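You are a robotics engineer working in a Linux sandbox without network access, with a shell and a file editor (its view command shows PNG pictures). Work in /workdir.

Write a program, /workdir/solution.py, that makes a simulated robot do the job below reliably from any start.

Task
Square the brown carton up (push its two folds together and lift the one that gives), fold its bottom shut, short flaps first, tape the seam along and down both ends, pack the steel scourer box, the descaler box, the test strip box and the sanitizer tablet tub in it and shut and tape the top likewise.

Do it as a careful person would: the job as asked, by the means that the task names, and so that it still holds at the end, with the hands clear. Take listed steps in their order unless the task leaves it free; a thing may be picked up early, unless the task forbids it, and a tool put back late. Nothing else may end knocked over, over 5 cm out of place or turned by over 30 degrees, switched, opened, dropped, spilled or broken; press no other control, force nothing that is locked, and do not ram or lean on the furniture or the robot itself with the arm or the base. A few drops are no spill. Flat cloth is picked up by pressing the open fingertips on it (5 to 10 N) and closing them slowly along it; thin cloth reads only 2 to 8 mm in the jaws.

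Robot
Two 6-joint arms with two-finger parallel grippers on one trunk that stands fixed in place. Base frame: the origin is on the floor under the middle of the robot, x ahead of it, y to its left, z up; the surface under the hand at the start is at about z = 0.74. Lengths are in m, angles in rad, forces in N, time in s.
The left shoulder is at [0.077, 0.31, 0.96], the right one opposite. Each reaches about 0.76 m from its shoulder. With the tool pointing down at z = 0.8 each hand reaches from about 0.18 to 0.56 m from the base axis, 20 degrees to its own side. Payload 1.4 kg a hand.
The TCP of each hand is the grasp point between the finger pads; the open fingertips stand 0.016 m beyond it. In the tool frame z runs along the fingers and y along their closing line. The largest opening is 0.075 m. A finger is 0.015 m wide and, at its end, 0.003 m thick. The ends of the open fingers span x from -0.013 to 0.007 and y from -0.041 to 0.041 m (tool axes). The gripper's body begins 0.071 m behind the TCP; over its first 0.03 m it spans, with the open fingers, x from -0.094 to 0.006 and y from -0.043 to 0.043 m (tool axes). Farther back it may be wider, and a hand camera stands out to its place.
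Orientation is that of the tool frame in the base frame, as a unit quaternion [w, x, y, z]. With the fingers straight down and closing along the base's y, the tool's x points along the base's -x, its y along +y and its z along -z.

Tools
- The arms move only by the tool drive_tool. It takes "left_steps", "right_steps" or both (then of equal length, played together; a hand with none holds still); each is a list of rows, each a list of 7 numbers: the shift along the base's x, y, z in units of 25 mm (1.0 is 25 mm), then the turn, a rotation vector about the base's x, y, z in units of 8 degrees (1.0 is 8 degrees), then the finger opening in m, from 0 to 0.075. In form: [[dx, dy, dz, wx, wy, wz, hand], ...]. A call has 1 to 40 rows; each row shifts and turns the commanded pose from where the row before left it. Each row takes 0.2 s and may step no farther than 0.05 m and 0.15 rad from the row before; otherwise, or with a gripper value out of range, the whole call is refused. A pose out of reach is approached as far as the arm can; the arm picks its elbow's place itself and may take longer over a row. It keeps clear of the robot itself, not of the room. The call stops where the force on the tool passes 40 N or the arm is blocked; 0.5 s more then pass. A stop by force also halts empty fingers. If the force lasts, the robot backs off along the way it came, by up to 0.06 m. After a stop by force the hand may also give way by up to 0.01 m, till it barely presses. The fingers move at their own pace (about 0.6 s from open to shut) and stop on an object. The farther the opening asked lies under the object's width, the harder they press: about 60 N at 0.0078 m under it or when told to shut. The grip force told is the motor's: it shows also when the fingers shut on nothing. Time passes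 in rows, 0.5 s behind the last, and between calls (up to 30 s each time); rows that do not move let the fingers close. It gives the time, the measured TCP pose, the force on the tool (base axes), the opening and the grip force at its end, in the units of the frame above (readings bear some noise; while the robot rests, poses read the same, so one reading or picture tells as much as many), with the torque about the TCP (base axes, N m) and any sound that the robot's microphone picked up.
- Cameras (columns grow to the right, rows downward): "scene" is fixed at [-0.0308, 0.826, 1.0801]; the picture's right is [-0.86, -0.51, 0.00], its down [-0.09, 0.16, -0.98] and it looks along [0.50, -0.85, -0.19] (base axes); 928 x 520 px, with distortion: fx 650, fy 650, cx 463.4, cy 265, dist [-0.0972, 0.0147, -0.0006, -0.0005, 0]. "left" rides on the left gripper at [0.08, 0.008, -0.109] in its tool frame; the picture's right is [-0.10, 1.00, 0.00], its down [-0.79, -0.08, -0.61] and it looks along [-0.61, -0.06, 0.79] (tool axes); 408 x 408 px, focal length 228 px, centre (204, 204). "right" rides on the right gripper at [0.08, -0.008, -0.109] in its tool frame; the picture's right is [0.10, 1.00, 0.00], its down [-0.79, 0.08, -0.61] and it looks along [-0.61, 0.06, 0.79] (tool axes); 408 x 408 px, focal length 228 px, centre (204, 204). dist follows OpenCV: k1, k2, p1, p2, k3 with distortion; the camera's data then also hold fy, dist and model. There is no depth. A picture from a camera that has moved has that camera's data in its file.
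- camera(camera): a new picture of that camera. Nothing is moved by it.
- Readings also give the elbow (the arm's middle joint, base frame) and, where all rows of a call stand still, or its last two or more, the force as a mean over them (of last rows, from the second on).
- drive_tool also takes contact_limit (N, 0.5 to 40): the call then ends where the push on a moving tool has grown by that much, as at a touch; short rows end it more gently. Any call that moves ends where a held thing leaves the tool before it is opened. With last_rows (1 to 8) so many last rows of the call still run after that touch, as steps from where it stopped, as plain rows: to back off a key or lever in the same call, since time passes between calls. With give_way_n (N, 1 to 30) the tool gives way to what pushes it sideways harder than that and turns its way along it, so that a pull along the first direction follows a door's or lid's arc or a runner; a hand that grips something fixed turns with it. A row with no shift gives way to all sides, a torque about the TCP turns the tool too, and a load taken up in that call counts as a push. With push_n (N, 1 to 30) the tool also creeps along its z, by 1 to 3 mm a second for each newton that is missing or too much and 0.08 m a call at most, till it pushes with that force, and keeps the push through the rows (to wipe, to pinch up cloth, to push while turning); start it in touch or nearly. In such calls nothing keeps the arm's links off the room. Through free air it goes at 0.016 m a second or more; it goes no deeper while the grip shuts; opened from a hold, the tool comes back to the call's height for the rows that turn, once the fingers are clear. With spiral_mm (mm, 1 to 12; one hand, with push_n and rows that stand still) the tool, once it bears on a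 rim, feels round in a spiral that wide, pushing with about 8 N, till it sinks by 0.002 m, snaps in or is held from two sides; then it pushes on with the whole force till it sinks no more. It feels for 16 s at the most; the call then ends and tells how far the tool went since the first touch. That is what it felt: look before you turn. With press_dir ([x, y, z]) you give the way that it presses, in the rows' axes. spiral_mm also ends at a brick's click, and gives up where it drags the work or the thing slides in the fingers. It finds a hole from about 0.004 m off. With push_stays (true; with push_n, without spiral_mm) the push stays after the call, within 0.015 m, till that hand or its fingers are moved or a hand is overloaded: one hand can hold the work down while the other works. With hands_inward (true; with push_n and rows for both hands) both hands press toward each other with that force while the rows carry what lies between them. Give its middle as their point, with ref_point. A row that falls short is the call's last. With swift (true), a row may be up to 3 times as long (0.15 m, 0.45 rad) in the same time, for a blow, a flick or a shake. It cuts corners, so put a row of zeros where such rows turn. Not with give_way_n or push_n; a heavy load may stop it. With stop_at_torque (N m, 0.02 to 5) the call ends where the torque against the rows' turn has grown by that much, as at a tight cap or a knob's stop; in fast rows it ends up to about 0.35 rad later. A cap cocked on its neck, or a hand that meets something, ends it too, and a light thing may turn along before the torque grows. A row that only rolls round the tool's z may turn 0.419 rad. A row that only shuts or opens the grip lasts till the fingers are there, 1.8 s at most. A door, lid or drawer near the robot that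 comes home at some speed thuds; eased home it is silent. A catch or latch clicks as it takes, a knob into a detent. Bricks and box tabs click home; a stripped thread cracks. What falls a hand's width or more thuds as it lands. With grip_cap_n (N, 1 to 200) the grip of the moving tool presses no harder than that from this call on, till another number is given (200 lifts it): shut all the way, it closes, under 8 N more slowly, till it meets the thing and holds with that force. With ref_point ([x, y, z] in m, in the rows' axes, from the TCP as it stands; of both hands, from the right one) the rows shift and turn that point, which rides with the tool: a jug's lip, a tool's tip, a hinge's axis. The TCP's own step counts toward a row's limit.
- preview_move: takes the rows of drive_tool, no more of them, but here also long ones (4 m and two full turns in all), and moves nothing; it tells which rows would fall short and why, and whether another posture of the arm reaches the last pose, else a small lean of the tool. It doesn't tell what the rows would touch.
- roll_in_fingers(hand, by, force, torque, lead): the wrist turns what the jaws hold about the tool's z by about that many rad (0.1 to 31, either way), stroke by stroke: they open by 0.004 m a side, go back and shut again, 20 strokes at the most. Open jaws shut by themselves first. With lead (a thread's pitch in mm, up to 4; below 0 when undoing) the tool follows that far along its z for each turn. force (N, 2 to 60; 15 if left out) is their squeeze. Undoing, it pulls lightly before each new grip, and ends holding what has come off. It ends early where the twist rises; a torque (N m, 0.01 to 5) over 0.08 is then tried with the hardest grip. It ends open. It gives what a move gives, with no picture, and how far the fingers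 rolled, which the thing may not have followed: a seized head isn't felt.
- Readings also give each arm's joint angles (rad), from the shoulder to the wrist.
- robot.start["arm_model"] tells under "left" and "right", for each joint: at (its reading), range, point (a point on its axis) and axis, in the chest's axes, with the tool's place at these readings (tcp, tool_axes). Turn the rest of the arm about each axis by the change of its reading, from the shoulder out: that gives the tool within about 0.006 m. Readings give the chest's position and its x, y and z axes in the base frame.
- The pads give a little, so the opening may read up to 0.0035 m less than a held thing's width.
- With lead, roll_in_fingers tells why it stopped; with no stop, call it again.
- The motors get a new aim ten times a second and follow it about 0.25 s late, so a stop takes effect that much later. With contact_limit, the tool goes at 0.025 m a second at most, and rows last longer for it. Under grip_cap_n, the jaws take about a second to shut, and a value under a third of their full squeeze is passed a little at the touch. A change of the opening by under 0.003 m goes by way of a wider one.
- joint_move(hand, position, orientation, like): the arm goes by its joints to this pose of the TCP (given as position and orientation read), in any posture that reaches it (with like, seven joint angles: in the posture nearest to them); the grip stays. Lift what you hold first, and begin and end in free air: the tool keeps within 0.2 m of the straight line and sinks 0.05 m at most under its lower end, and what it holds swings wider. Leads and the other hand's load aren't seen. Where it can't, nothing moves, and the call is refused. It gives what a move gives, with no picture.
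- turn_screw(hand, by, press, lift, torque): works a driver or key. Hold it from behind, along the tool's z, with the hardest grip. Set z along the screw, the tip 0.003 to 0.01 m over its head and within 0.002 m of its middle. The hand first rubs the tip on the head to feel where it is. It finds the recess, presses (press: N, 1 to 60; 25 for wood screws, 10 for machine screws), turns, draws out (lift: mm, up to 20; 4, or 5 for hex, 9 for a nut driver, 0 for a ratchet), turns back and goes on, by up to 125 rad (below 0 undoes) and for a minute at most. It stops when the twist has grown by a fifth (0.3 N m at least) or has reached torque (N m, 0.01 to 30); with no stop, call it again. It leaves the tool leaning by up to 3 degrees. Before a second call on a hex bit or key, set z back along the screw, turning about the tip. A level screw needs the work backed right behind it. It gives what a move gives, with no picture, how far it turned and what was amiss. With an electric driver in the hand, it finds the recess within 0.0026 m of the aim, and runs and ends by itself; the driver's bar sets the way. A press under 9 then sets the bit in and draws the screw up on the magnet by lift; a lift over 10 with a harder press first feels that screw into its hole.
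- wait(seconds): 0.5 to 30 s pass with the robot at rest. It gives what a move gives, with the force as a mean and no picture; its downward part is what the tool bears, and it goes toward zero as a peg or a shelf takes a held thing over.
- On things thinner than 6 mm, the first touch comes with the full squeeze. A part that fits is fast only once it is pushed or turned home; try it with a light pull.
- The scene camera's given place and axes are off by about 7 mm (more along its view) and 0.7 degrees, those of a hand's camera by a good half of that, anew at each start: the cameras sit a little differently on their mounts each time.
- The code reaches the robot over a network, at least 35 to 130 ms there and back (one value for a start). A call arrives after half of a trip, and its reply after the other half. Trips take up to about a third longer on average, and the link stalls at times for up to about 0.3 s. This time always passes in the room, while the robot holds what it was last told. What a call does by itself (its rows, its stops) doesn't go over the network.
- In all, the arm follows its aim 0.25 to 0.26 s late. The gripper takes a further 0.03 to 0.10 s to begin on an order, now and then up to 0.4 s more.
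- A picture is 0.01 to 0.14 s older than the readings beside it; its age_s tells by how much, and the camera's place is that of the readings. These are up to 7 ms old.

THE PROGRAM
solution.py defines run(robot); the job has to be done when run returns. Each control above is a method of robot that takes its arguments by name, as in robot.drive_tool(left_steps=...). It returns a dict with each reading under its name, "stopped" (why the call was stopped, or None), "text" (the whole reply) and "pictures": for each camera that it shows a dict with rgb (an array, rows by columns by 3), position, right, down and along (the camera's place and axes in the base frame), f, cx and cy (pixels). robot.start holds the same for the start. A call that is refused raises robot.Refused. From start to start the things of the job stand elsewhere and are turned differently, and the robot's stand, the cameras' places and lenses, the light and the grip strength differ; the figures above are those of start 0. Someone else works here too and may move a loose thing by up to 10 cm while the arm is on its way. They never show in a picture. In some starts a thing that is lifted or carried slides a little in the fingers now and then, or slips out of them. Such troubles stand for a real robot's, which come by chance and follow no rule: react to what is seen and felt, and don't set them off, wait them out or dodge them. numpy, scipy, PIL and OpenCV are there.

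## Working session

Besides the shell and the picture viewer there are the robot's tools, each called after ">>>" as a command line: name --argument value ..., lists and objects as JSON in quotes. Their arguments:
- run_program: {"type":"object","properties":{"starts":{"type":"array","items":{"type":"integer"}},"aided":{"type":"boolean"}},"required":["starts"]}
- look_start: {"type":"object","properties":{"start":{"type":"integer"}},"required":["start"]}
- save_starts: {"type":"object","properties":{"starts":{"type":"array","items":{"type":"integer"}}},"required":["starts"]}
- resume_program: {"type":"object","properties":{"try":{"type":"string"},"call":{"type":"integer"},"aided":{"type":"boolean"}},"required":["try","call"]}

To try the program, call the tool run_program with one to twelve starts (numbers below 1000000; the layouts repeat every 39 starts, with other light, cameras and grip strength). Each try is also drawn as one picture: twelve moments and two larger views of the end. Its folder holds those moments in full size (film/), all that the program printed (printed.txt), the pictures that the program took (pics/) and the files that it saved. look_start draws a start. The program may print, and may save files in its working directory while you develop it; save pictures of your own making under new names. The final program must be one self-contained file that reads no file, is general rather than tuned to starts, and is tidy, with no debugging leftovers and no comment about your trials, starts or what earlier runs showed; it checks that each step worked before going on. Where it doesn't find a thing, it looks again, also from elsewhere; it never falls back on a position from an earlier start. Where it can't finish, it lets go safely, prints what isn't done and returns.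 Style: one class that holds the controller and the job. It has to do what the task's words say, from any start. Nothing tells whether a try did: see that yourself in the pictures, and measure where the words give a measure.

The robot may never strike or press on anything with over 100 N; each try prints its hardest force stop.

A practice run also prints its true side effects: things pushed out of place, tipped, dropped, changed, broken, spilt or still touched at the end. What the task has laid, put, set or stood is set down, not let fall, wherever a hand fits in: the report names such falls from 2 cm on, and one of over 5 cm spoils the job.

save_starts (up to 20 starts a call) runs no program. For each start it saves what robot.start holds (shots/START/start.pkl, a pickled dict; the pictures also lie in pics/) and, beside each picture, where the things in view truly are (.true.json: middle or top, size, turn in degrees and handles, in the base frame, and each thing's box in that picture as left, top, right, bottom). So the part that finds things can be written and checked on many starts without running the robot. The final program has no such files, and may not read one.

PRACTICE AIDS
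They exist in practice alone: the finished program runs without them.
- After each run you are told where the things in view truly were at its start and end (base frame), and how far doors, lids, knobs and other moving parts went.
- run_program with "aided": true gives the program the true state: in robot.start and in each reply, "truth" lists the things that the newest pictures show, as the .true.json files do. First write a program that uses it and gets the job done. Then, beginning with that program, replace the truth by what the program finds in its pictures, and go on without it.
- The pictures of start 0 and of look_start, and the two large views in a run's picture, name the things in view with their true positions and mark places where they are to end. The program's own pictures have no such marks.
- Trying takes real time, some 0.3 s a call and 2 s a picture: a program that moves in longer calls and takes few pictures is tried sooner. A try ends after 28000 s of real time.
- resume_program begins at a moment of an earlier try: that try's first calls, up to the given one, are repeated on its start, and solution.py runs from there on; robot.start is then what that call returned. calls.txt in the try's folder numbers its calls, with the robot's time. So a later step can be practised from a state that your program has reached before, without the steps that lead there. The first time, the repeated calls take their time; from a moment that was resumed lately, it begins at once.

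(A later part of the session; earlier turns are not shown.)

```bash
cd /workdir; cat src/e_tape.py; cat src/g_job.py
```

```text
    # ------------------------------------------------------------------ the tape gun

    def park(self, *hands):
        goals = {hand: rad([25 * SIDE[hand], 0, 78, 72, 0, 0]) for hand in hands}
        if not all(np.allclose(self.aim[hand], q) for hand, q in goals.items()):
            self.travel(**{hand: dict(q=q) for hand, q in goals.items()})

    def note_gun(self, pose):
        self.gun = pose
        self.obstacles['gun'] = gun_slabs(*pose)

    def gun_is_at(self, pose, within):
        return np.linalg.norm((self.gun - pose)[:2]) < within and np.cos(self.gun[2] - pose[2]) > np.cos(rad(13))

    def over_gun(self, grasp, pose, back):
        (point, R), (x, y, yaw) = grasp, pose
        return dict(p=[x, y, TABLE + GUN_HEIGHT] + rz(yaw) @ (point - back * R[:, 2]), R=rz(yaw) @ R)

    def reach_gun(self, grasps, to):
        """Bring the hand over the gun, ready for the first of these grasps that has room there and where it is to go, and tell which that is."""
        def has_room(grasp):
            path = [dict(self.over_gun(grasp, pose, back), w=0.06, apart=True) for pose in (self.gun, to) for back in (0.07, 0)]
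            return self.shortfalls(dict(right=path), self.slabs('gun')).max() < 0.9

        for looks in range(8):
            believed, grasp = self.gun, next(filter(has_room, grasps), None)
            if grasp:
                self.travel(right=dict(self.over_gun(grasp, believed, 0.07), w=OPEN))
            elif looks:
                roll = np.r_[believed[:2], TABLE + GUN_HEIGHT] + rz(believed[2]) @ ROLL
                way = unit(np.r_[self.gun_stand[:2], roll[2]] - roll)
                self.shove('right', 'gun', roll - 0.055 * way, way, 0.09)
            self.find_gun(believed, [self.look('right')])
            if grasp and self.gun_is_at(believed, 0.009):
                return grasp
        raise Failed('the tape gun cannot be reached')

    def take_gun(self, grasps, to):
        grasp = self.reach_gun(grasps, to)
        if self.gun_home is None:
            self.gun_home = self.gun
        self.move(0.015, right=[dict(self.over_gun(grasp, self.gun, back), w=0.06) for back in (0.05, 0)])
        self.settle('right', within=0.0015, tries=3)
        self.move(rows=3, right=dict(w=0))
        if abs(self.reply['right_width'] - HANDLE_WIDTH) > 0.004:
            self.move(rows=3, right=dict(w=0.06))
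            raise Failed("the tape gun's handle is not in the fingers")
        point, R = self.grasp = grasp
        self.payload['right'] = GUN_WEIGHT, R.T @ (GUN_MIDDLE - point)
        self.held['right'] = np.c_[(GUN_BALLS[:, :3] - point) @ R, GUN_BALLS[:, 3]]
        del self.obstacles['gun']
        self.move(0.01, right=dict(p=self.aimed('right')[0] + 0.05 * UP))

    def put_gun(self, pose):
        if not len(self.held['right']):
            self.take_gun(GRASPS, pose)
        down = self.over_gun(self.grasp, pose, 0)
        self.travel(right=dict(down, p=down['p'] + 0.05 * UP))
        self.move(0.008, right=dict(down, p=down['p'] - 0.002 * UP))
        self.unload('right')
        self.move(rows=3, right={})
        self.move(rows=3, right=dict(w=0.06))
        self.note_gun(pose)
        self.move(0.02, right=self.over_gun(self.grasp, pose, 0.08))

    def stand_gun(self):
        """Lay the gun aside, turned so that the hand can take it for taping."""
        middle, u, _ = self.carton_axes()
        place = np.array([max(0.38, self.edge + 0.1), min(-0.575, middle[1] + 0.205 * u[1] - 0.145), 0])
        x, y, _ = self.outward('right', place)
        self.gun_stand = place + [0, 0, np.arctan2(y, x) + rad(82)]
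        self.put_gun(self.gun_stand)

    def ready_gun(self):
        """Have the gun in the hand as for taping, also after it has slipped out."""
        if not len(self.held['right']):
            if not self.gun_is_at(self.gun_stand, 0.04):
                self.put_gun(self.gun_stand)
            self.take_gun([TO_TAPE], self.gun_stand)

    def seam(self):
        """The middle of the shut flaps' upper face, and the direction along the seam to the left."""
        middle, u, _ = self.carton_axes()
        return middle + (HEIGHT + BOARD) / 2 * UP, -u

    def rolling(self, along, height, push=(0, 0), steep=82):
        """The waypoint that has the gun's roller there, measured from the seam's middle, pushing along the seam and down."""
        top, way = self.seam()
        point, R = self.grasp
        c, s = np.cos(rad(steep)), np.sin(rad(steep))
        gun = np.c_[-c * way - s * UP, c * UP - s * way, np.cross(UP, way)]
        height -= self.sag * (push[1] > 5)
        return dict(p=top + along * way + height * UP + (0.002 + self.aside) * gun[:, 2], R=gun @ R, at=R.T @ (ROLLER - point), F=push[0] * way - push[1] * UP)

    def hold_flaps(self):
        """Two left fingertips press the long flaps shut near their left end."""
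        top, way = self.seam()
        end = upper_end(self.carton)
        #        height, push, flap angle, opening
        stages = ((0.075, 0, 53, 0.066), (0.043, 0, 56, 0.066), (0.026, 6, 69, 0.05), (0.012, 8, 81, 0.042), (-0.001, 9, 91, 0.04))
        models = [self.model(**{end: pairs(angle, 90)}) for _, _, angle, _ in stages]

        def plan(dip, swing):
            return dict(left=[dict(p=top + 0.09 * way + height * UP, R=pointing(-way, dip, swing), w=opening, at=TIP, F=-push * UP, way=-UP, avoid=there)
                              for (height, push, _, opening), there in zip(stages, models)])

        paths = self.planned(plan, [45, 0], [4, 5], but=['carton'])
        self.approach(paths)
        self.follow(paths, 1, 2)
        if not self.push(paths, 2, within=0.004):
            raise Failed('the long flaps do not go down')
        self.note_carton(**{end: pairs(90, 90)})

    def back_carton(self):
        """One left fingertip on the top and one on the left wall keep the carton from sliding and from rearing."""
        top, way = self.seam()
        there = self.model()
        wall_tip = TIP + [0, OPEN / 2, 0]

        def plan(swing, tilt):
            R = turn(rad(tilt) * way) @ pointing(-way, 73, swing, -90)
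            corner = top + END * way - OPEN * abs(R[2, 1]) * UP
            return dict(left=[dict(p=corner + gap * way + lift * UP, R=R, w=OPEN, at=wall_tip, avoid=there)
                              for gap, lift in ((0.015, 0.055), (0.015, 0.004), (0, 0))])

        paths = self.planned(plan, [0, 0], [5, 15], but=['carton'])
        self.approach(paths)
        self.follow(paths, 1, step=0.008)
        self.move(left=dict(F=-5 * UP, at=TIP - [0, OPEN / 2, 0]))

    def lift_left(self):
        self.move(left=dict(F=np.zeros(3)))
        self.move(0.02, left=dict(p=self.aimed('left')[0] + 0.02 * self.seam()[1] + 0.05 * UP))

    def tape_seam(self):
        """Roll tape from the right end of the seam to beyond its middle, and tear it off. The left hand holds flaps that are not shut yet."""
        self.ready_gun()
        loose = self.carton[upper_end(self.carton)][::2].min() < rad(75)
        if loose:
            self.hold_flaps()
        self.travel(right=self.rolling(-0.115, 0.05))
        self.sag, pressed = 0, self.rolling(-0.115, ROLLER_RADIUS)
        self.move(0.008, right=[pressed, dict(pressed, F=-8 * UP)])
        self.sag = np.clip(pressed['p'][2] - self.pose('right', pressed['at'])[0][2] - 0.003, 0, 0.008)
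        for along in (-0.112, -0.08, -0.035, 0.018):
            self.move(0.006, right=self.rolling(along, ROLLER_RADIUS, (0.5, 8)))
        self.move(0.01, right=[self.rolling(0.018, ROLLER_RADIUS), self.rolling(0.013, 0.04)])
        self.move(0.02, right=self.rolling(-0.08, 0.07))
        if loose:
            self.lift_left()
        if not self.find_tape()[:6].all():
            raise Failed('tape is missing on the seam')

    def tape_end(self):
        """Roll tape up the right wall, round its edge and on to the seam, tear it off and lay the gun aside."""
        r, way = ROLLER_RADIUS, self.seam()[1]
        self.ready_gun()
        self.back_carton()
        self.travel(right=self.rolling(-END - r - 0.03, -0.065))
        self.move(0.008, right=self.rolling(-END - r, -0.065))
        #        along the seam, height, push along the seam and down
        stages = ((-END - r, -0.065, 7, 0), (-END - r, -0.035, 7, 0), (-END - r, -0.001, 7, 0), (-END - r + 0.004, 0.011, 3, 0),
                  (-END + 0.004, r, 0.5, 1), (-END + 0.008, r, 0.5, 7.5), (-END + 0.05, r, 0.5, 7.5), (-END + 0.05, r, 0, 0))
        rips = self.rips
        for along, height, *push in stages:
            self.move(0.006, right=self.rolling(along, height, push), left=dict(F=-0.9 * push[0] * way - 5 * UP, at=TIP))
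        self.move(0.015, right=[self.rolling(-END + 0.04, 0.05), self.rolling(-END - 0.04, 0.07)])
        self.lift_left()
        if self.rips == rips:
            raise Failed('no tape has run off on the end wall')
        self.put_gun(self.gun_stand)
        views = self.look_at(self.seam()[0] - END * way - 0.03 * UP, right=END_VIEW)
        self.find_carton()
        top, way = self.seam()
        if not shows_tape(views, top - END * way - np.outer([0.015, 0.028, 0.041], UP), np.cross(UP, way)).all():
            raise Failed('tape is missing on the end wall')

    # ------------------------------------------------------------------ the job

    def attempt(self, step, *arguments):
        """Run a step and tell whether it got through. If not, the hands are taken back."""
        try:
            step(*arguments)
            return True
        except (Failed, self.robot.Refused) as failure:
            print(f'Trouble: {failure}.')
            self.withdraw()
            return False

    def insist(self, step, *arguments):
        if not any(self.attempt(step, *arguments) for _ in range(3)):
            raise Failed('a step has failed three times')

    def square(self):
        for _ in range(4):
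            self.attempt(self.square_up)
            self.find_carton(*(dict(corner=rad(angle)) for angle in (2, 30, 55, 75, 88)))
            if self.carton['corner'] > rad(78):
                self.squared = True
                return
        raise Failed('the carton does not stay square')

    def roll_to(self, roll):
        turned = True
        for _ in range(7):
            before = self.carton['roll']
            if abs(before - roll) < 0.1:
                return
            if abs(np.cos(before)) > 0.5:
                self.centre_carton()
                turned = self.attempt(self.carry_carton, WORK_SPOT, True)
            else:
                if not turned or self.plan_standing_up()[1] > 0.55:
                    self.centre_carton(TIPPING_SPOT)
                if self.carton['corner'] < rad(75):
                    self.square()
                turned = self.attempt(self.stand_up)
            self.find_carton(dict(roll=before), dict(roll=before - np.pi / 2))
        raise Failed('the carton does not turn over')

    def centre_carton(self, spot=WORK_SPOT):
        """Slide the carton to this spot if it is off it."""
        off = self.carton_pose() - self.spot(spot)
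        if np.linalg.norm(off[:2]) > 0.035 or abs(off[2]) > rad(14):
            self.attempt(self.carry_carton, spot, False)
            self.find_carton()

    def fold_flaps(self):
        end = upper_end(self.carton)
        for _ in range(7):
            self.centre_carton()
            if self.carton[end][::2].max() < rad(18):
                folded = self.attempt(self.fold_short_flaps, 158 if self.unpacked else 151)
                self.find_carton(*self.foldings([0], [10, 90]))
                if not folded:
                    continue
                self.centre_carton()
            self.attempt(self.fold_long_flaps)
            self.find_carton(*self.foldings([5, 28, 52], [90]))
            if self.carton[end][::2].min() > rad(40):
                return
        raise Failed('the flaps do not stay folded')

    def make_stick(self, step):
        """Run a taping step until the tape is there. A gun that sits askew in the fingers misses the seam: aim beside it, then take it anew."""
        for usual in (self.aside, 0):
            for self.aside in (usual, usual + 0.012, usual - 0.012):
                if self.attempt(step):
                    return
                self.find_tape()
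            self.insist(self.put_gun, self.gun_stand)
        raise Failed('the tape does not stick')

    def tape(self):
        """Tape the right half of the seam and the right end, turn the carton round and do the same again."""
        for half in range(2):
            self.centre_carton()
            self.aside = 0
            self.make_stick(self.tape_seam)
            self.make_stick(self.tape_end)
            if not half:
                self.turn_round()

    def pack(self):
        self.centre_carton()
        self.attempt(self.find_items, self.unpacked)
        went_well, failures = True, 0
        for _ in range(30):
            if not self.unpacked or failures > 9:
                break
            self.park('left')
            went_well = self.attempt(self.pack_next, not went_well)
            if not went_well:
                failures += 1
                views = self.find_carton()
                self.find_packed()
                self.find_items(self.unpacked[:1], views)
        if self.unpacked:
            raise Failed(f'the {self.unpacked[0]} cannot be packed')

    def return_gun(self):
        for _ in range(3):
            self.insist(self.put_gun, self.gun_home)
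            self.move(rows=2, right=dict(w=OPEN))
            self.find_gun(self.gun_home, [self.look('right')])
            if self.gun_is_at(self.gun_home, 0.025):
                return self.park(*SIDE)
        raise Failed('the tape gun does not come to lie in its place')

    def stages(self):
        return [('finding the things', self.insist, self.survey), ('laying the tape gun ready', self.insist, self.stand_gun),
                ('squaring the carton up', self.square), ('turning its bottom up', self.roll_to, -np.pi),
                ('folding its bottom shut', self.fold_flaps), ('taping its bottom', self.tape),
                ('standing it upright', self.roll_to, -2 * np.pi), ('packing it', self.pack),
                ('folding its top shut', self.fold_flaps), ('taping its top', self.tape), ('putting the tape gun back', self.return_gun)]

    def work(self):
        """Do the job. Where it cannot be finished, put the gun back, take the hands away and tell what is left."""
        stages = self.stages()
        for k, (_, step, *arguments) in enumerate(stages):
            try:
                step(*arguments)
            except Exception as failure:
                print(f'Giving up: {failure}. Not done:', '; '.join(name for name, *_ in stages[k:]) + '.')
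                self.attempt(self.withdraw)
                if self.gun_home is not None:
                    self.attempt(self.return_gun)
                self.attempt(self.park, *SIDE)
                return
        print('The carton is packed, shut and taped.')
```

```bash
cd /workdir; cat src/c_see.py; cat src/b_plan.py
```

```text
    # ------------------------------------------------------------------ cameras and calibration

    def look(self, hand):
        """A picture of a hand's camera, with its colours balanced on the grey gripper."""
        view = dict(self.robot.camera(camera=hand)['pictures'][hand], hand=hand, joints=self.read_joints(hand), open=self.opening[hand] == OPEN)
        p, R, _ = forward(hand, view['joints'])
        view['mount'] = R.T @ (view['position'] - p), R.T @ np.c_[view['right'], view['down'], view['along']]
        view['other arm'] = self.balls(other(hand), self.read_joints(other(hand))[None], [self.opening[other(hand)]])
        return self.placed(view)

    def placed(self, view):
        """The view with the camera's place in the room, and with a mask of what the robot itself hides."""
        grey = np.median(view['rgb'][310:400, 120:290], (0, 1)) + 1
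        rgb = view['rgb'] / (grey / grey[1]) ** 0.6
        view['chroma'] = rgb @ np.exp(2j * np.pi / 3 * np.arange(3)) / (rgb.mean(2) + 25)
        view['eye'] = position, axes = self.eye(view)
        hand = np.int32(HAND_OUTLINE if view['hand'] == 'right' else HAND_OUTLINE * [-1, 1] + [407, 0])
        hidden = cv2.fillPoly(np.zeros(view['rgb'].shape[:2], np.uint8), [hand if view['open'] else cv2.convexHull(hand)], 1)
        (_, right, _), (front, left, top) = PLATFORM[0, [0, 7]]
        x, y, _ = np.moveaxis(on_plane(view, np.dstack(np.indices(hidden.shape)[::-1]), top), 2, 0)
        hidden[(x < front + 0.01) & (y > right) & (y < left)] = 1
        (centres,), radii, _ = view['other arm']
        for pixel, radius, depth in zip(project(view, centres), radii, (centres - position) @ axes[:, 2]):
            if depth > 0.1:
                cv2.circle(hidden, np.int32(pixel).tolist(), int(view['f'] * radius / depth), 1, -1)
        view['hidden'] = cv2.dilate(hidden, np.ones((9, 9), np.uint8))
        return view

    def look_at(self, target, **angles):
        """Bring cameras to about this distance, dip, swing and roll, with the target in the free part of their pictures."""
        def plan(*x):
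            return {hand: [dict(p=target, R=pointing(self.outward(hand, target), *lean) @ ry(rad(15)), w=OPEN, spare=0.04,
                                at=CAMERA + distance * ry(rad(-15))[:, 2])] for hand, (distance, *lean) in zip(angles, np.reshape(x, (-1, 4)))}

        paths = self.planned(plan, np.ravel([*angles.values()]), [0.04, 10, 12, 25] * len(angles))
        self.travel(**{hand: path[0] for hand, path in paths.items()})
        return [self.look(hand) for hand in angles]

    def mounted(self, view, errors):
        place, axes = view['mount']
        return place + axes @ errors[9:12], axes @ turn(errors[12:15])

    def eye(self, view, errors=None):
        errors = self.errors[view['hand']] if errors is None else errors
        p, R = self.place(view['hand'], view['joints'], errors=errors)
        place, axes = self.mounted(view, errors)
        return p + R @ place, R @ axes

    def sight_flat(self, view, flat):
        """The camera's pose as the flat carton's outline gives it, if the carton lies at `flat`, with the weight of that."""
        position, axes = view['eye']
        pieces = flat_carton(*flat)

        def scene(x):
            return pieces, [(position + x[:3], turn(x[3:]) @ axes)]

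        x, spread, in_view, matched = fit_outline([view], 'card', scene, np.zeros(6), np.repeat([0.012, 0.05], 3), (14, 8, 4, 3))
        if matched < max(35, 0.6 * in_view):
            return None
        spread = spread / 2 + np.diag(np.repeat([0.0007, 0.002], 3) ** 2)
        return view, flat, scene(x)[1][0], np.linalg.cholesky(np.linalg.inv(spread)).T

    def adjust(self, sightings, fingertips, flat):
        """Fit both arms' errors and the flat carton's pose to all sightings of it and of the fingertips."""
        leeway = np.r_[np.tile(np.r_[[0.012] * 3, [0.04] * 3, [0.03] * 3, 0.004, 0.004, 0.006, [0.007] * 3], 2), 0.1, 0.1, 0.3]
        prior = np.r_[np.zeros(30), flat]

        def misfit(x):
            errors, parts = dict(zip(SIDE, x[:30].reshape(2, 15))), []
            for view, then, (position, axes), weight in sightings:
                back = rz(then[2] - x[32])
                p, R = self.eye(view, errors[view['hand']])
                p = back @ (p - [x[30], x[31], 0]) + [then[0], then[1], 0]
                parts.append(weight @ np.r_[p - position, turn_vector(back @ R @ axes.T)])
            for view, pixels in fingertips:
                points = TIP_POINTS * [1, -SIDE[view['hand']], 1]
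                parts.append((project(view, points, self.mounted(view, errors[view['hand']])) - pixels).ravel() / 0.8)
            for hand, joints in self.first_joints.items():
                parts.append((self.place(hand, joints, errors=errors[hand])[0] - forward(hand, joints)[0]) / [0.004, 0.004, 0.003])
            return np.concatenate([*parts, (x - prior) / leeway])

        fit = least_squares(misfit, np.r_[self.errors['left'], self.errors['right'], flat], x_scale=leeway, loss='soft_l1', f_scale=2)
        self.errors = dict(zip(SIDE, fit.x[:30].reshape(2, 15)))
        return fit.x[30:], np.linalg.norm(fit.fun[:6 * len(sightings)].reshape(-1, 6), axis=1)

    def calibrate(self, views, flat):
        """Find the arms' errors from these views of the flat carton, and tell where it lies."""
        fingertips = [(view, pixels) for view in views if (pixels := find_fingertips(view)) is not None]
        guesses = [search([view], 'card', flat_carton, flat, 0.06, 0.01, flat[2] + rad(np.arange(-12, 13, 4)))[1] for view in views]
        for _ in range(2):
            sightings = [sighting for sighting in map(self.sight_flat, views, guesses) if sighting]
            while True:
                if min(sum(view['hand'] == hand for view, *_ in sightings) for hand in SIDE) < 3:
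                    raise Failed('the flat carton cannot be made out')
                flat, misfits = self.adjust(sightings, fingertips, flat)
                if misfits.max() < 9:
                    break
                del sightings[misfits.argmax()]
            views, guesses = [self.placed(view) for view in views], [flat] * len(views)
        return flat

    # ------------------------------------------------------------------ finding things

    def survey(self):
        """Calibrate both arms on the flat carton, and find the table's edge, the leaflet, the gun and the items."""
        self.obstacles['unseen'] = [block([0.5, 0, TABLE], [1, 2, 0.12])]
        self.park(*SIDE)
        flat, views = WORK_SPOT, []
        for hand, angles in SURVEY.items():
            for angle in angles:
                views += self.look_at(np.r_[flat[:2], TABLE], **{hand: angle})
                if len(views) in (1, len(angles)):
                    _, flat = search(views, 'card', flat_carton, WORK_SPOT + 0.04, 0.24, 0.02, rad(np.arange(-135, -35, 6)))
            if hand == 'right':
                self.park(hand)
        x, y, yaw = self.calibrate(views, flat)
        self.note_carton(x=x, y=y, yaw=yaw, roll=-np.pi / 2, corner=rad(2), bottom=np.zeros(4), top=np.zeros(4))
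        self.make_out_table(views)
        self.find_gun(np.array([x + 0.05, y - 0.27, 0]), views[:len(SURVEY['right'])])
        self.find_items(ITEMS, views)
        self.park('left')
        del self.obstacles['unseen']

    def make_out_table(self, views):
        """Find where the floor shows in front of the table, and the white leaflet behind the carton."""
        grid = np.stack(np.meshgrid(np.arange(0.15, 0.55, 0.005), np.arange(-0.35, 0.1, 0.01), [TABLE], indexing='ij'), -1)[:, :, 0]
        ending = np.zeros(len(grid) - 3)
        for view in views:
            pixels, shown = in_sight(view, grid)
            floor = sample(tint(view, 'floor'), pixels) > 0.6
            ending += (floor[:-3] & ~floor[3:] & shown[:-3] & shown[3:]).sum(1)
            card = view['rgb'][(tint(view, 'card') > 0.6) & (view['hidden'] == 0)]
            view['paper'] = np.clip((view['rgb'].min(2) / np.median(card.mean(1)) - 1.2) / 0.35, 0, 1.2) if len(card) else 0.0 * view['hidden']
        self.edge = grid[ending.argmax() + 2, 0, 0] if ending.max() > 20 else PLATFORM[..., 0].max()
        _, guess = search(views, 'paper', leaflet, np.array([0.68, self.carton['y']]), 0.15, 0.015, rad(np.arange(-115, -64, 5)))
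        self.obstacles['leaflet'] = leaflet(*fit_shape(views, 'paper', leaflet, guess, (0.02, 0.02, 0.1))[0])

    def make_out_gun(self, views, near):
        """Note the gun if these views show it about there; tells whether they do."""
        _, guess = search(views, 'gun', gun_reds, near, 0.14, 0.01, near[2] + rad(np.arange(-36, 37, 6)))
        pose, matched, share = fit_shape(views, 'gun', gun_reds, guess, (0.02, 0.02, 0.2))
        found = matched >= 40 and share > 0.5 and any(in_sight(view, gun_reds(*pose)[1])[1].mean() > 0.3 for view in views)
        if found:
            self.note_gun(pose)
        return found

    def find_gun(self, near, views=()):
        """Find the gun about there, from more and more places if need be."""
        if views and self.make_out_gun(views, near):
            return
        for aside, angle in (((0, 0), (0.36, 65, 0, -70)), ((0, 0), (0.36, 65, 0, 70)), ((0.12, -0.05), (0.42, 50, 0, 0)), ((-0.08, 0.15), (0.4, 70, 0, 0))):
            with contextlib.suppress(Failed):
                views = self.look_at(np.r_[near[:2] + aside, TABLE], right=angle)
                if self.make_out_gun(views, near) or self.make_out_gun(views, search(views, 'gun', gun_reds, near, 0.3, 0.015, rad(np.arange(0, 360, 9)))[1]):
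                    return
        raise Failed('the tape gun cannot be found')

    def make_out_item(self, views, name, beyond=0):
        """Note the item where these views show it best, if that is `beyond` its noted place; tells whether they show it."""
        length, width, _ = ITEMS[name]
        noted, finds = self.items.get(name), []
        size = noted[2] if noted else ITEMS[name]
        for view in views:
            for p, pixel in patches(view, name):
                moved = np.linalg.norm((p - noted[0])[:2]) if noted else np.inf
                if gaps(p[None], gun_slabs(*self.gun)) < 0.03 or beyond and moved > 0.15:
                    continue
                shape = functools.partial(item_pieces, size)
                guesses = [(1, search([view], name, shape, p, 0.03, 0.005, rad(np.arange(0, 180 if length > width else 1, 15)))[1])]
                for trust, guess in guesses + [(1.2, np.r_[noted[0][:2], noted[1]])] if moved < 0.04 else guesses:
                    pose, matched, share = fit_shape([view], name, shape, guess, (0.02, 0.02, 0.3), np.array([5, 3, 2]) * max(1, 0.001 / pixel), sway=1)
                    corners, = shape(*pose)
                    whole = np.mean(in_sight(view, corners)[1] | (corners[:, 0] < PLATFORM[..., 0].max() + 0.025))
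                    if matched >= 8 and share > (0.55 if moved < 0.04 else 0.65) and whole > (0.45 if moved < 0.04 else 0.7):
                        finds.append((trust * whole * share ** 2 / pixel / (1 + (moved > 0.15)), pose))
        if finds:
            _, (x, y, yaw) = max(finds, key=lambda find: find[0])
            if not beyond or np.linalg.norm(noted[0][:2] - [x, y]) > beyond:
                self.note_item(name, np.array([x, y, TABLE]), yaw, size)
        return bool(finds)

    def find_items(self, names, views=()):
        """Find these items, from more and more places if need be."""
        missing = [name for name in names if not self.make_out_item(views, name)]
        beside = self.carton_axes()[0][1] + 0.28
        noted = [(*self.items[name][0][:2], (0.34, 55, 0, 0), [name]) for name in missing if name in self.items]
        for x, y, angle, sought in ((0.54, beside, (0.36, 60, 0, -70), names), (0.28, beside, (0.33, 75, -10, 0), names), *noted,
                                    (0.45, beside + 0.1, (0.42, 65, 0, 40), names), (0.45, beside - 0.3, (0.42, 60, 0, 0), names)):
            hand = 'left' if y > beside - 0.2 else 'right'
            if set(missing) & set(sought):
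                with contextlib.suppress(Failed):
                    self.park(other(hand))
                    views = self.look_at(np.array([x, y, TABLE]), **{hand: angle})
                    seen = [name for name in self.unpacked if self.make_out_item(views, name, beyond=0.02 * (name not in missing))]
                    missing = [name for name in missing if name not in seen]
        if missing:
            raise Failed(f'the {missing[0]} cannot be found')

    def make_out_carton(self, views, otherwise):
        """Note the carton's pose and folds as these views show them; tells whether they do.

        `otherwise` holds the ways in which it may differ from what is believed of it.
        """
        fits, limp = [], self.squared and self.carton['bottom'][1] < rad(45)
        for changes in ({}, *otherwise, *[dict(corner=rad(angle)) for angle in (65, 78, 102) if limp]):
            state = {**self.carton, **changes}
            for start in (state, search_carton(views, state)):
                fitted, score, _ = fit_carton(views, start, (16, 8, 4))
                fits.append((score - 200 * bool(changes), fitted))
        state, _, share = fit_carton(views, max(fits, key=lambda fit: fit[0])[1], (8, 5, 3), sway=1)
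        self.info = 0, round(share, 2)
        if share < 0.6:
            return False
        self.note_carton(**state)
        return True

    def foldings(self, long, short):
        """The ways in which the long and the short upper flaps may stand at these angles."""
        return [{upper_end(self.carton): rad(angles)} for angles in itertools.product(long, short, long, short)]

    def find_carton(self, *otherwise):
        """Look at the carton with each free hand, and at what else shows."""
        hands, views = [hand for hand in SIDE if not len(self.held[hand])], []
        for angles in CARTON_VIEWS:
            with contextlib.suppress(Failed):
                views += self.look_at(self.model().mean((0, 1)), **{hand: angles[hand] for hand in hands})
                if self.make_out_carton(views, otherwise):
                    for name in self.unpacked:
                        self.make_out_item(views, name, beyond=0.03)
                    return views
        raise Failed('the carton cannot be made out')

    def find_tape(self):
        """Look at the shut carton; tells which places of its seam are taped, from right to left. Without tape the flaps stand ajar."""
        views = self.find_carton(*self.foldings([52, 90], [90]))
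        top, way = self.seam()
        taped = shows_tape(views, top + np.outer(np.linspace(-0.095, 0.095, 11), way), np.cross(UP, way))
        self.note_carton(**{upper_end(self.carton): pairs(90 if taped.sum() > 2 else 52, 90)})
        return taped

    def find_packed(self):
        """Look into the carton from above, and strike off the items that are in it."""
        middle, u, v = self.carton_axes()
        view, = self.look_at(np.r_[middle[:2], TABLE + 0.03], right=INSIDE_VIEW)
        for name in self.unpacked[:]:
            if any((np.abs((p - middle) @ np.c_[u, v]) < [END, FLANK]).all() for p, _ in patches(view, name)):
                self.unpacked.remove(name)
                self.obstacles.pop(name, None)

    # ------------------------------------------------------------------ planning

    def slabs(self, *but):
        return np.array([s for name, slabs in self.obstacles.items() if name not in but for s in slabs])

    def balls(self, hand, joints, openings):
        centres, radii, keep = arm_balls(hand, joints + self.errors[hand][:6], openings, self.held[hand])
        return centres + self.errors[hand][6:9], radii, keep

    def postures(self, hand, path):
        """The motor angles at each of these waypoints."""
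        if 'q' in path[0]:
            return np.array([to['q'] for to in path])
        p = np.array([to['p'] - to['R'] @ to['at'] if 'at' in to else to['p'] for to in path])
        return inverse(hand, p - self.errors[hand][6:9], np.array([to['R'] for to in path])) - self.errors[hand][:6]

    def shortfalls(self, paths, fixed):
        """By how much these paths lack joint range and clearance: 0 is ample, from 1 on they cannot be run.

        The robot stops short of its platform and its own arms by its readings, so those gaps count without their errors.
        A waypoint's `avoid` holds blocks that stand there at that moment only, `spare` a gap for the fingertips too.
        """
        lacks, balls = {}, {}
        for hand in SIDE:
            path = paths.get(hand) or [dict(q=self.aim[hand])]
            a = self.postures(hand, path)
            centres, radii, keep = self.balls(hand, a, [to.get('w', self.opening[hand]) for to in path])
            p, _, (shoulder, elbow, *_) = forward(hand, a)
            as_read = centres - (self.place(hand, a)[0] - p)[:, None]
            balls[hand] = centres, as_read, radii
            if hand not in paths:
                continue
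            room, wanted = gaps(centres, fixed), np.maximum(keep, [[to.get('spare', -1)] for to in path])
            if 'avoid' in path[0]:
                blocks = [to.get('avoid', path[0]['avoid']) for to in path]
                room = np.minimum(room, gaps(centres, np.array([np.resize(b, (max(map(len, blocks)), 8, 3)) for b in blocks])))
            own = np.stack([shoulder + f * (elbow - shoulder) for f in np.linspace(0, 1, 7)] + [shoulder - 0.05 * UP, shoulder - 0.1 * UP], 1)
            lacks[hand, 'joints'] = np.c_[np.maximum(LOW + 0.16 - a, a + 0.16 - HIGH) / 0.15, (0.8 - a[:, 2]) / 0.4]
            lacks[hand, 'things'] = (wanted + radii - room) / np.maximum(wanted, 0.008)
            lacks[hand, 'platform'] = (0.027 + radii - gaps(as_read, PLATFORM)) / 0.015
            posts = np.r_[MAST, arm_base(other(hand)) + np.outer([-0.08, -0.04, 0, 0.04], UP)]
            lacks[hand, 'posts'] = (0.085 + radii - distances(as_read, posts).min(2)) / 0.022
            lacks[hand, 'own arm'] = (0.09 - (distances(as_read, own).min(2) - radii)[:, :len(TOOL_BALLS)].min(1)) / 0.028
            lacks[hand, 'jumps'] = np.abs(np.diff(a, axis=0)) - (9 if 'apart' in path[0] else 1.2)
        (*left, left_radii), (*right, right_radii) = balls.values()
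        lacks['other arm'] = (0.028 + left_radii - (np.minimum(*map(distances, left, right)) - right_radii).min(2)) / 0.026
        self.lacks = lacks
        return np.maximum(np.concatenate([lack.ravel() for lack in lacks.values()]), 0)

    def choose(self, plan, usual, spread, but=(), tries=6):
        """The parameters near the usual ones for which `plan` gives paths with ample room, and their worst shortfall."""
        fixed, usual, spread = self.slabs(*but), np.asarray(usual, float), np.asarray(spread, float)
        random, best = np.random.default_rng(0), None
        for k in range(tries):
            fit = least_squares(lambda x: np.r_[self.shortfalls(plan(*(usual + spread * x)), fixed), 0.3 * x],
                                random.uniform(-1.8, 1.8, len(usual)) * (k > 0), bounds=(-2, 2), max_nfev=25, ftol=0.003)
            best = fit if best is None or fit.cost < best.cost else best
            worst = best.fun[:-len(usual)].max()
            if worst < 0.5:
                break
        return usual + spread * best.x, worst

    def planned(self, plan, usual, spread, but=()):
        x, worst = self.choose(plan, usual, spread, but)
        if worst > 1:
            raise Failed('there is no room for the arms')
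        return plan(*x)

    def free_spot(self, size, usual, spread):
        """A pose near the usual one at which a footprint of this size is on the table, clear of other things and of the gun's own place."""
        things = self.slabs('table', 'carton')
        home = gun_slabs(*self.gun_home)
        rim = np.array([(a, b, 0) for a in np.linspace(-1, 1, 9) for b in np.linspace(-1, 1, 9) if 1 in (abs(a), abs(b))]) * [*size, 0] / 2

        def misfit(x):
            spot = usual + spread * x
            points = rim @ rz(spot[2]).T + [spot[0], spot[1], TABLE + 0.02]
            lacks = np.r_[(0.025 - gaps(points, things)) / 0.005, (self.edge + 0.11 - spot[0]) / 0.01, -gaps(points, home) / 0.015 * self.squared]
            return np.r_[np.maximum(lacks, 0), x]

        return usual + spread * least_squares(misfit, np.zeros(3)).x

    def approach(self, paths):
        self.travel(**{hand: path[0] for hand, path in paths.items()})

    def travel(self, **goals):
        """Bring the hands through free air to these waypoints, round whatever stands between."""
        ends = {h: self.postures(h, [to])[0] for h, to in goals.items()}
        widths = {h: to.get('w', self.opening[h]) for h, to in goals.items()}

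        def plan(*x):
            paths = {}
            for (hand, end), bends in zip(ends.items(), np.reshape(x, (-1, 2, 6))):
                f = np.linspace(0, 1, 13)[1:, None]
                way = self.aim[hand] + f * (end - self.aim[hand]) + np.sin(np.pi * f * [1, 2]) @ bends
                paths[hand] = [dict(q=q, w=np.interp(t, [0.3, 0.7], [self.opening[hand], widths[hand]]), spare=min(0.025, 0.15 * min(t, 1 - t)))
                               for q, t in zip(way, f[:, 0])]
            return paths

        self.move(step=0.04, **self.planned(plan, np.zeros(12 * len(goals)), np.full(12 * len(goals), 0.4)))
```

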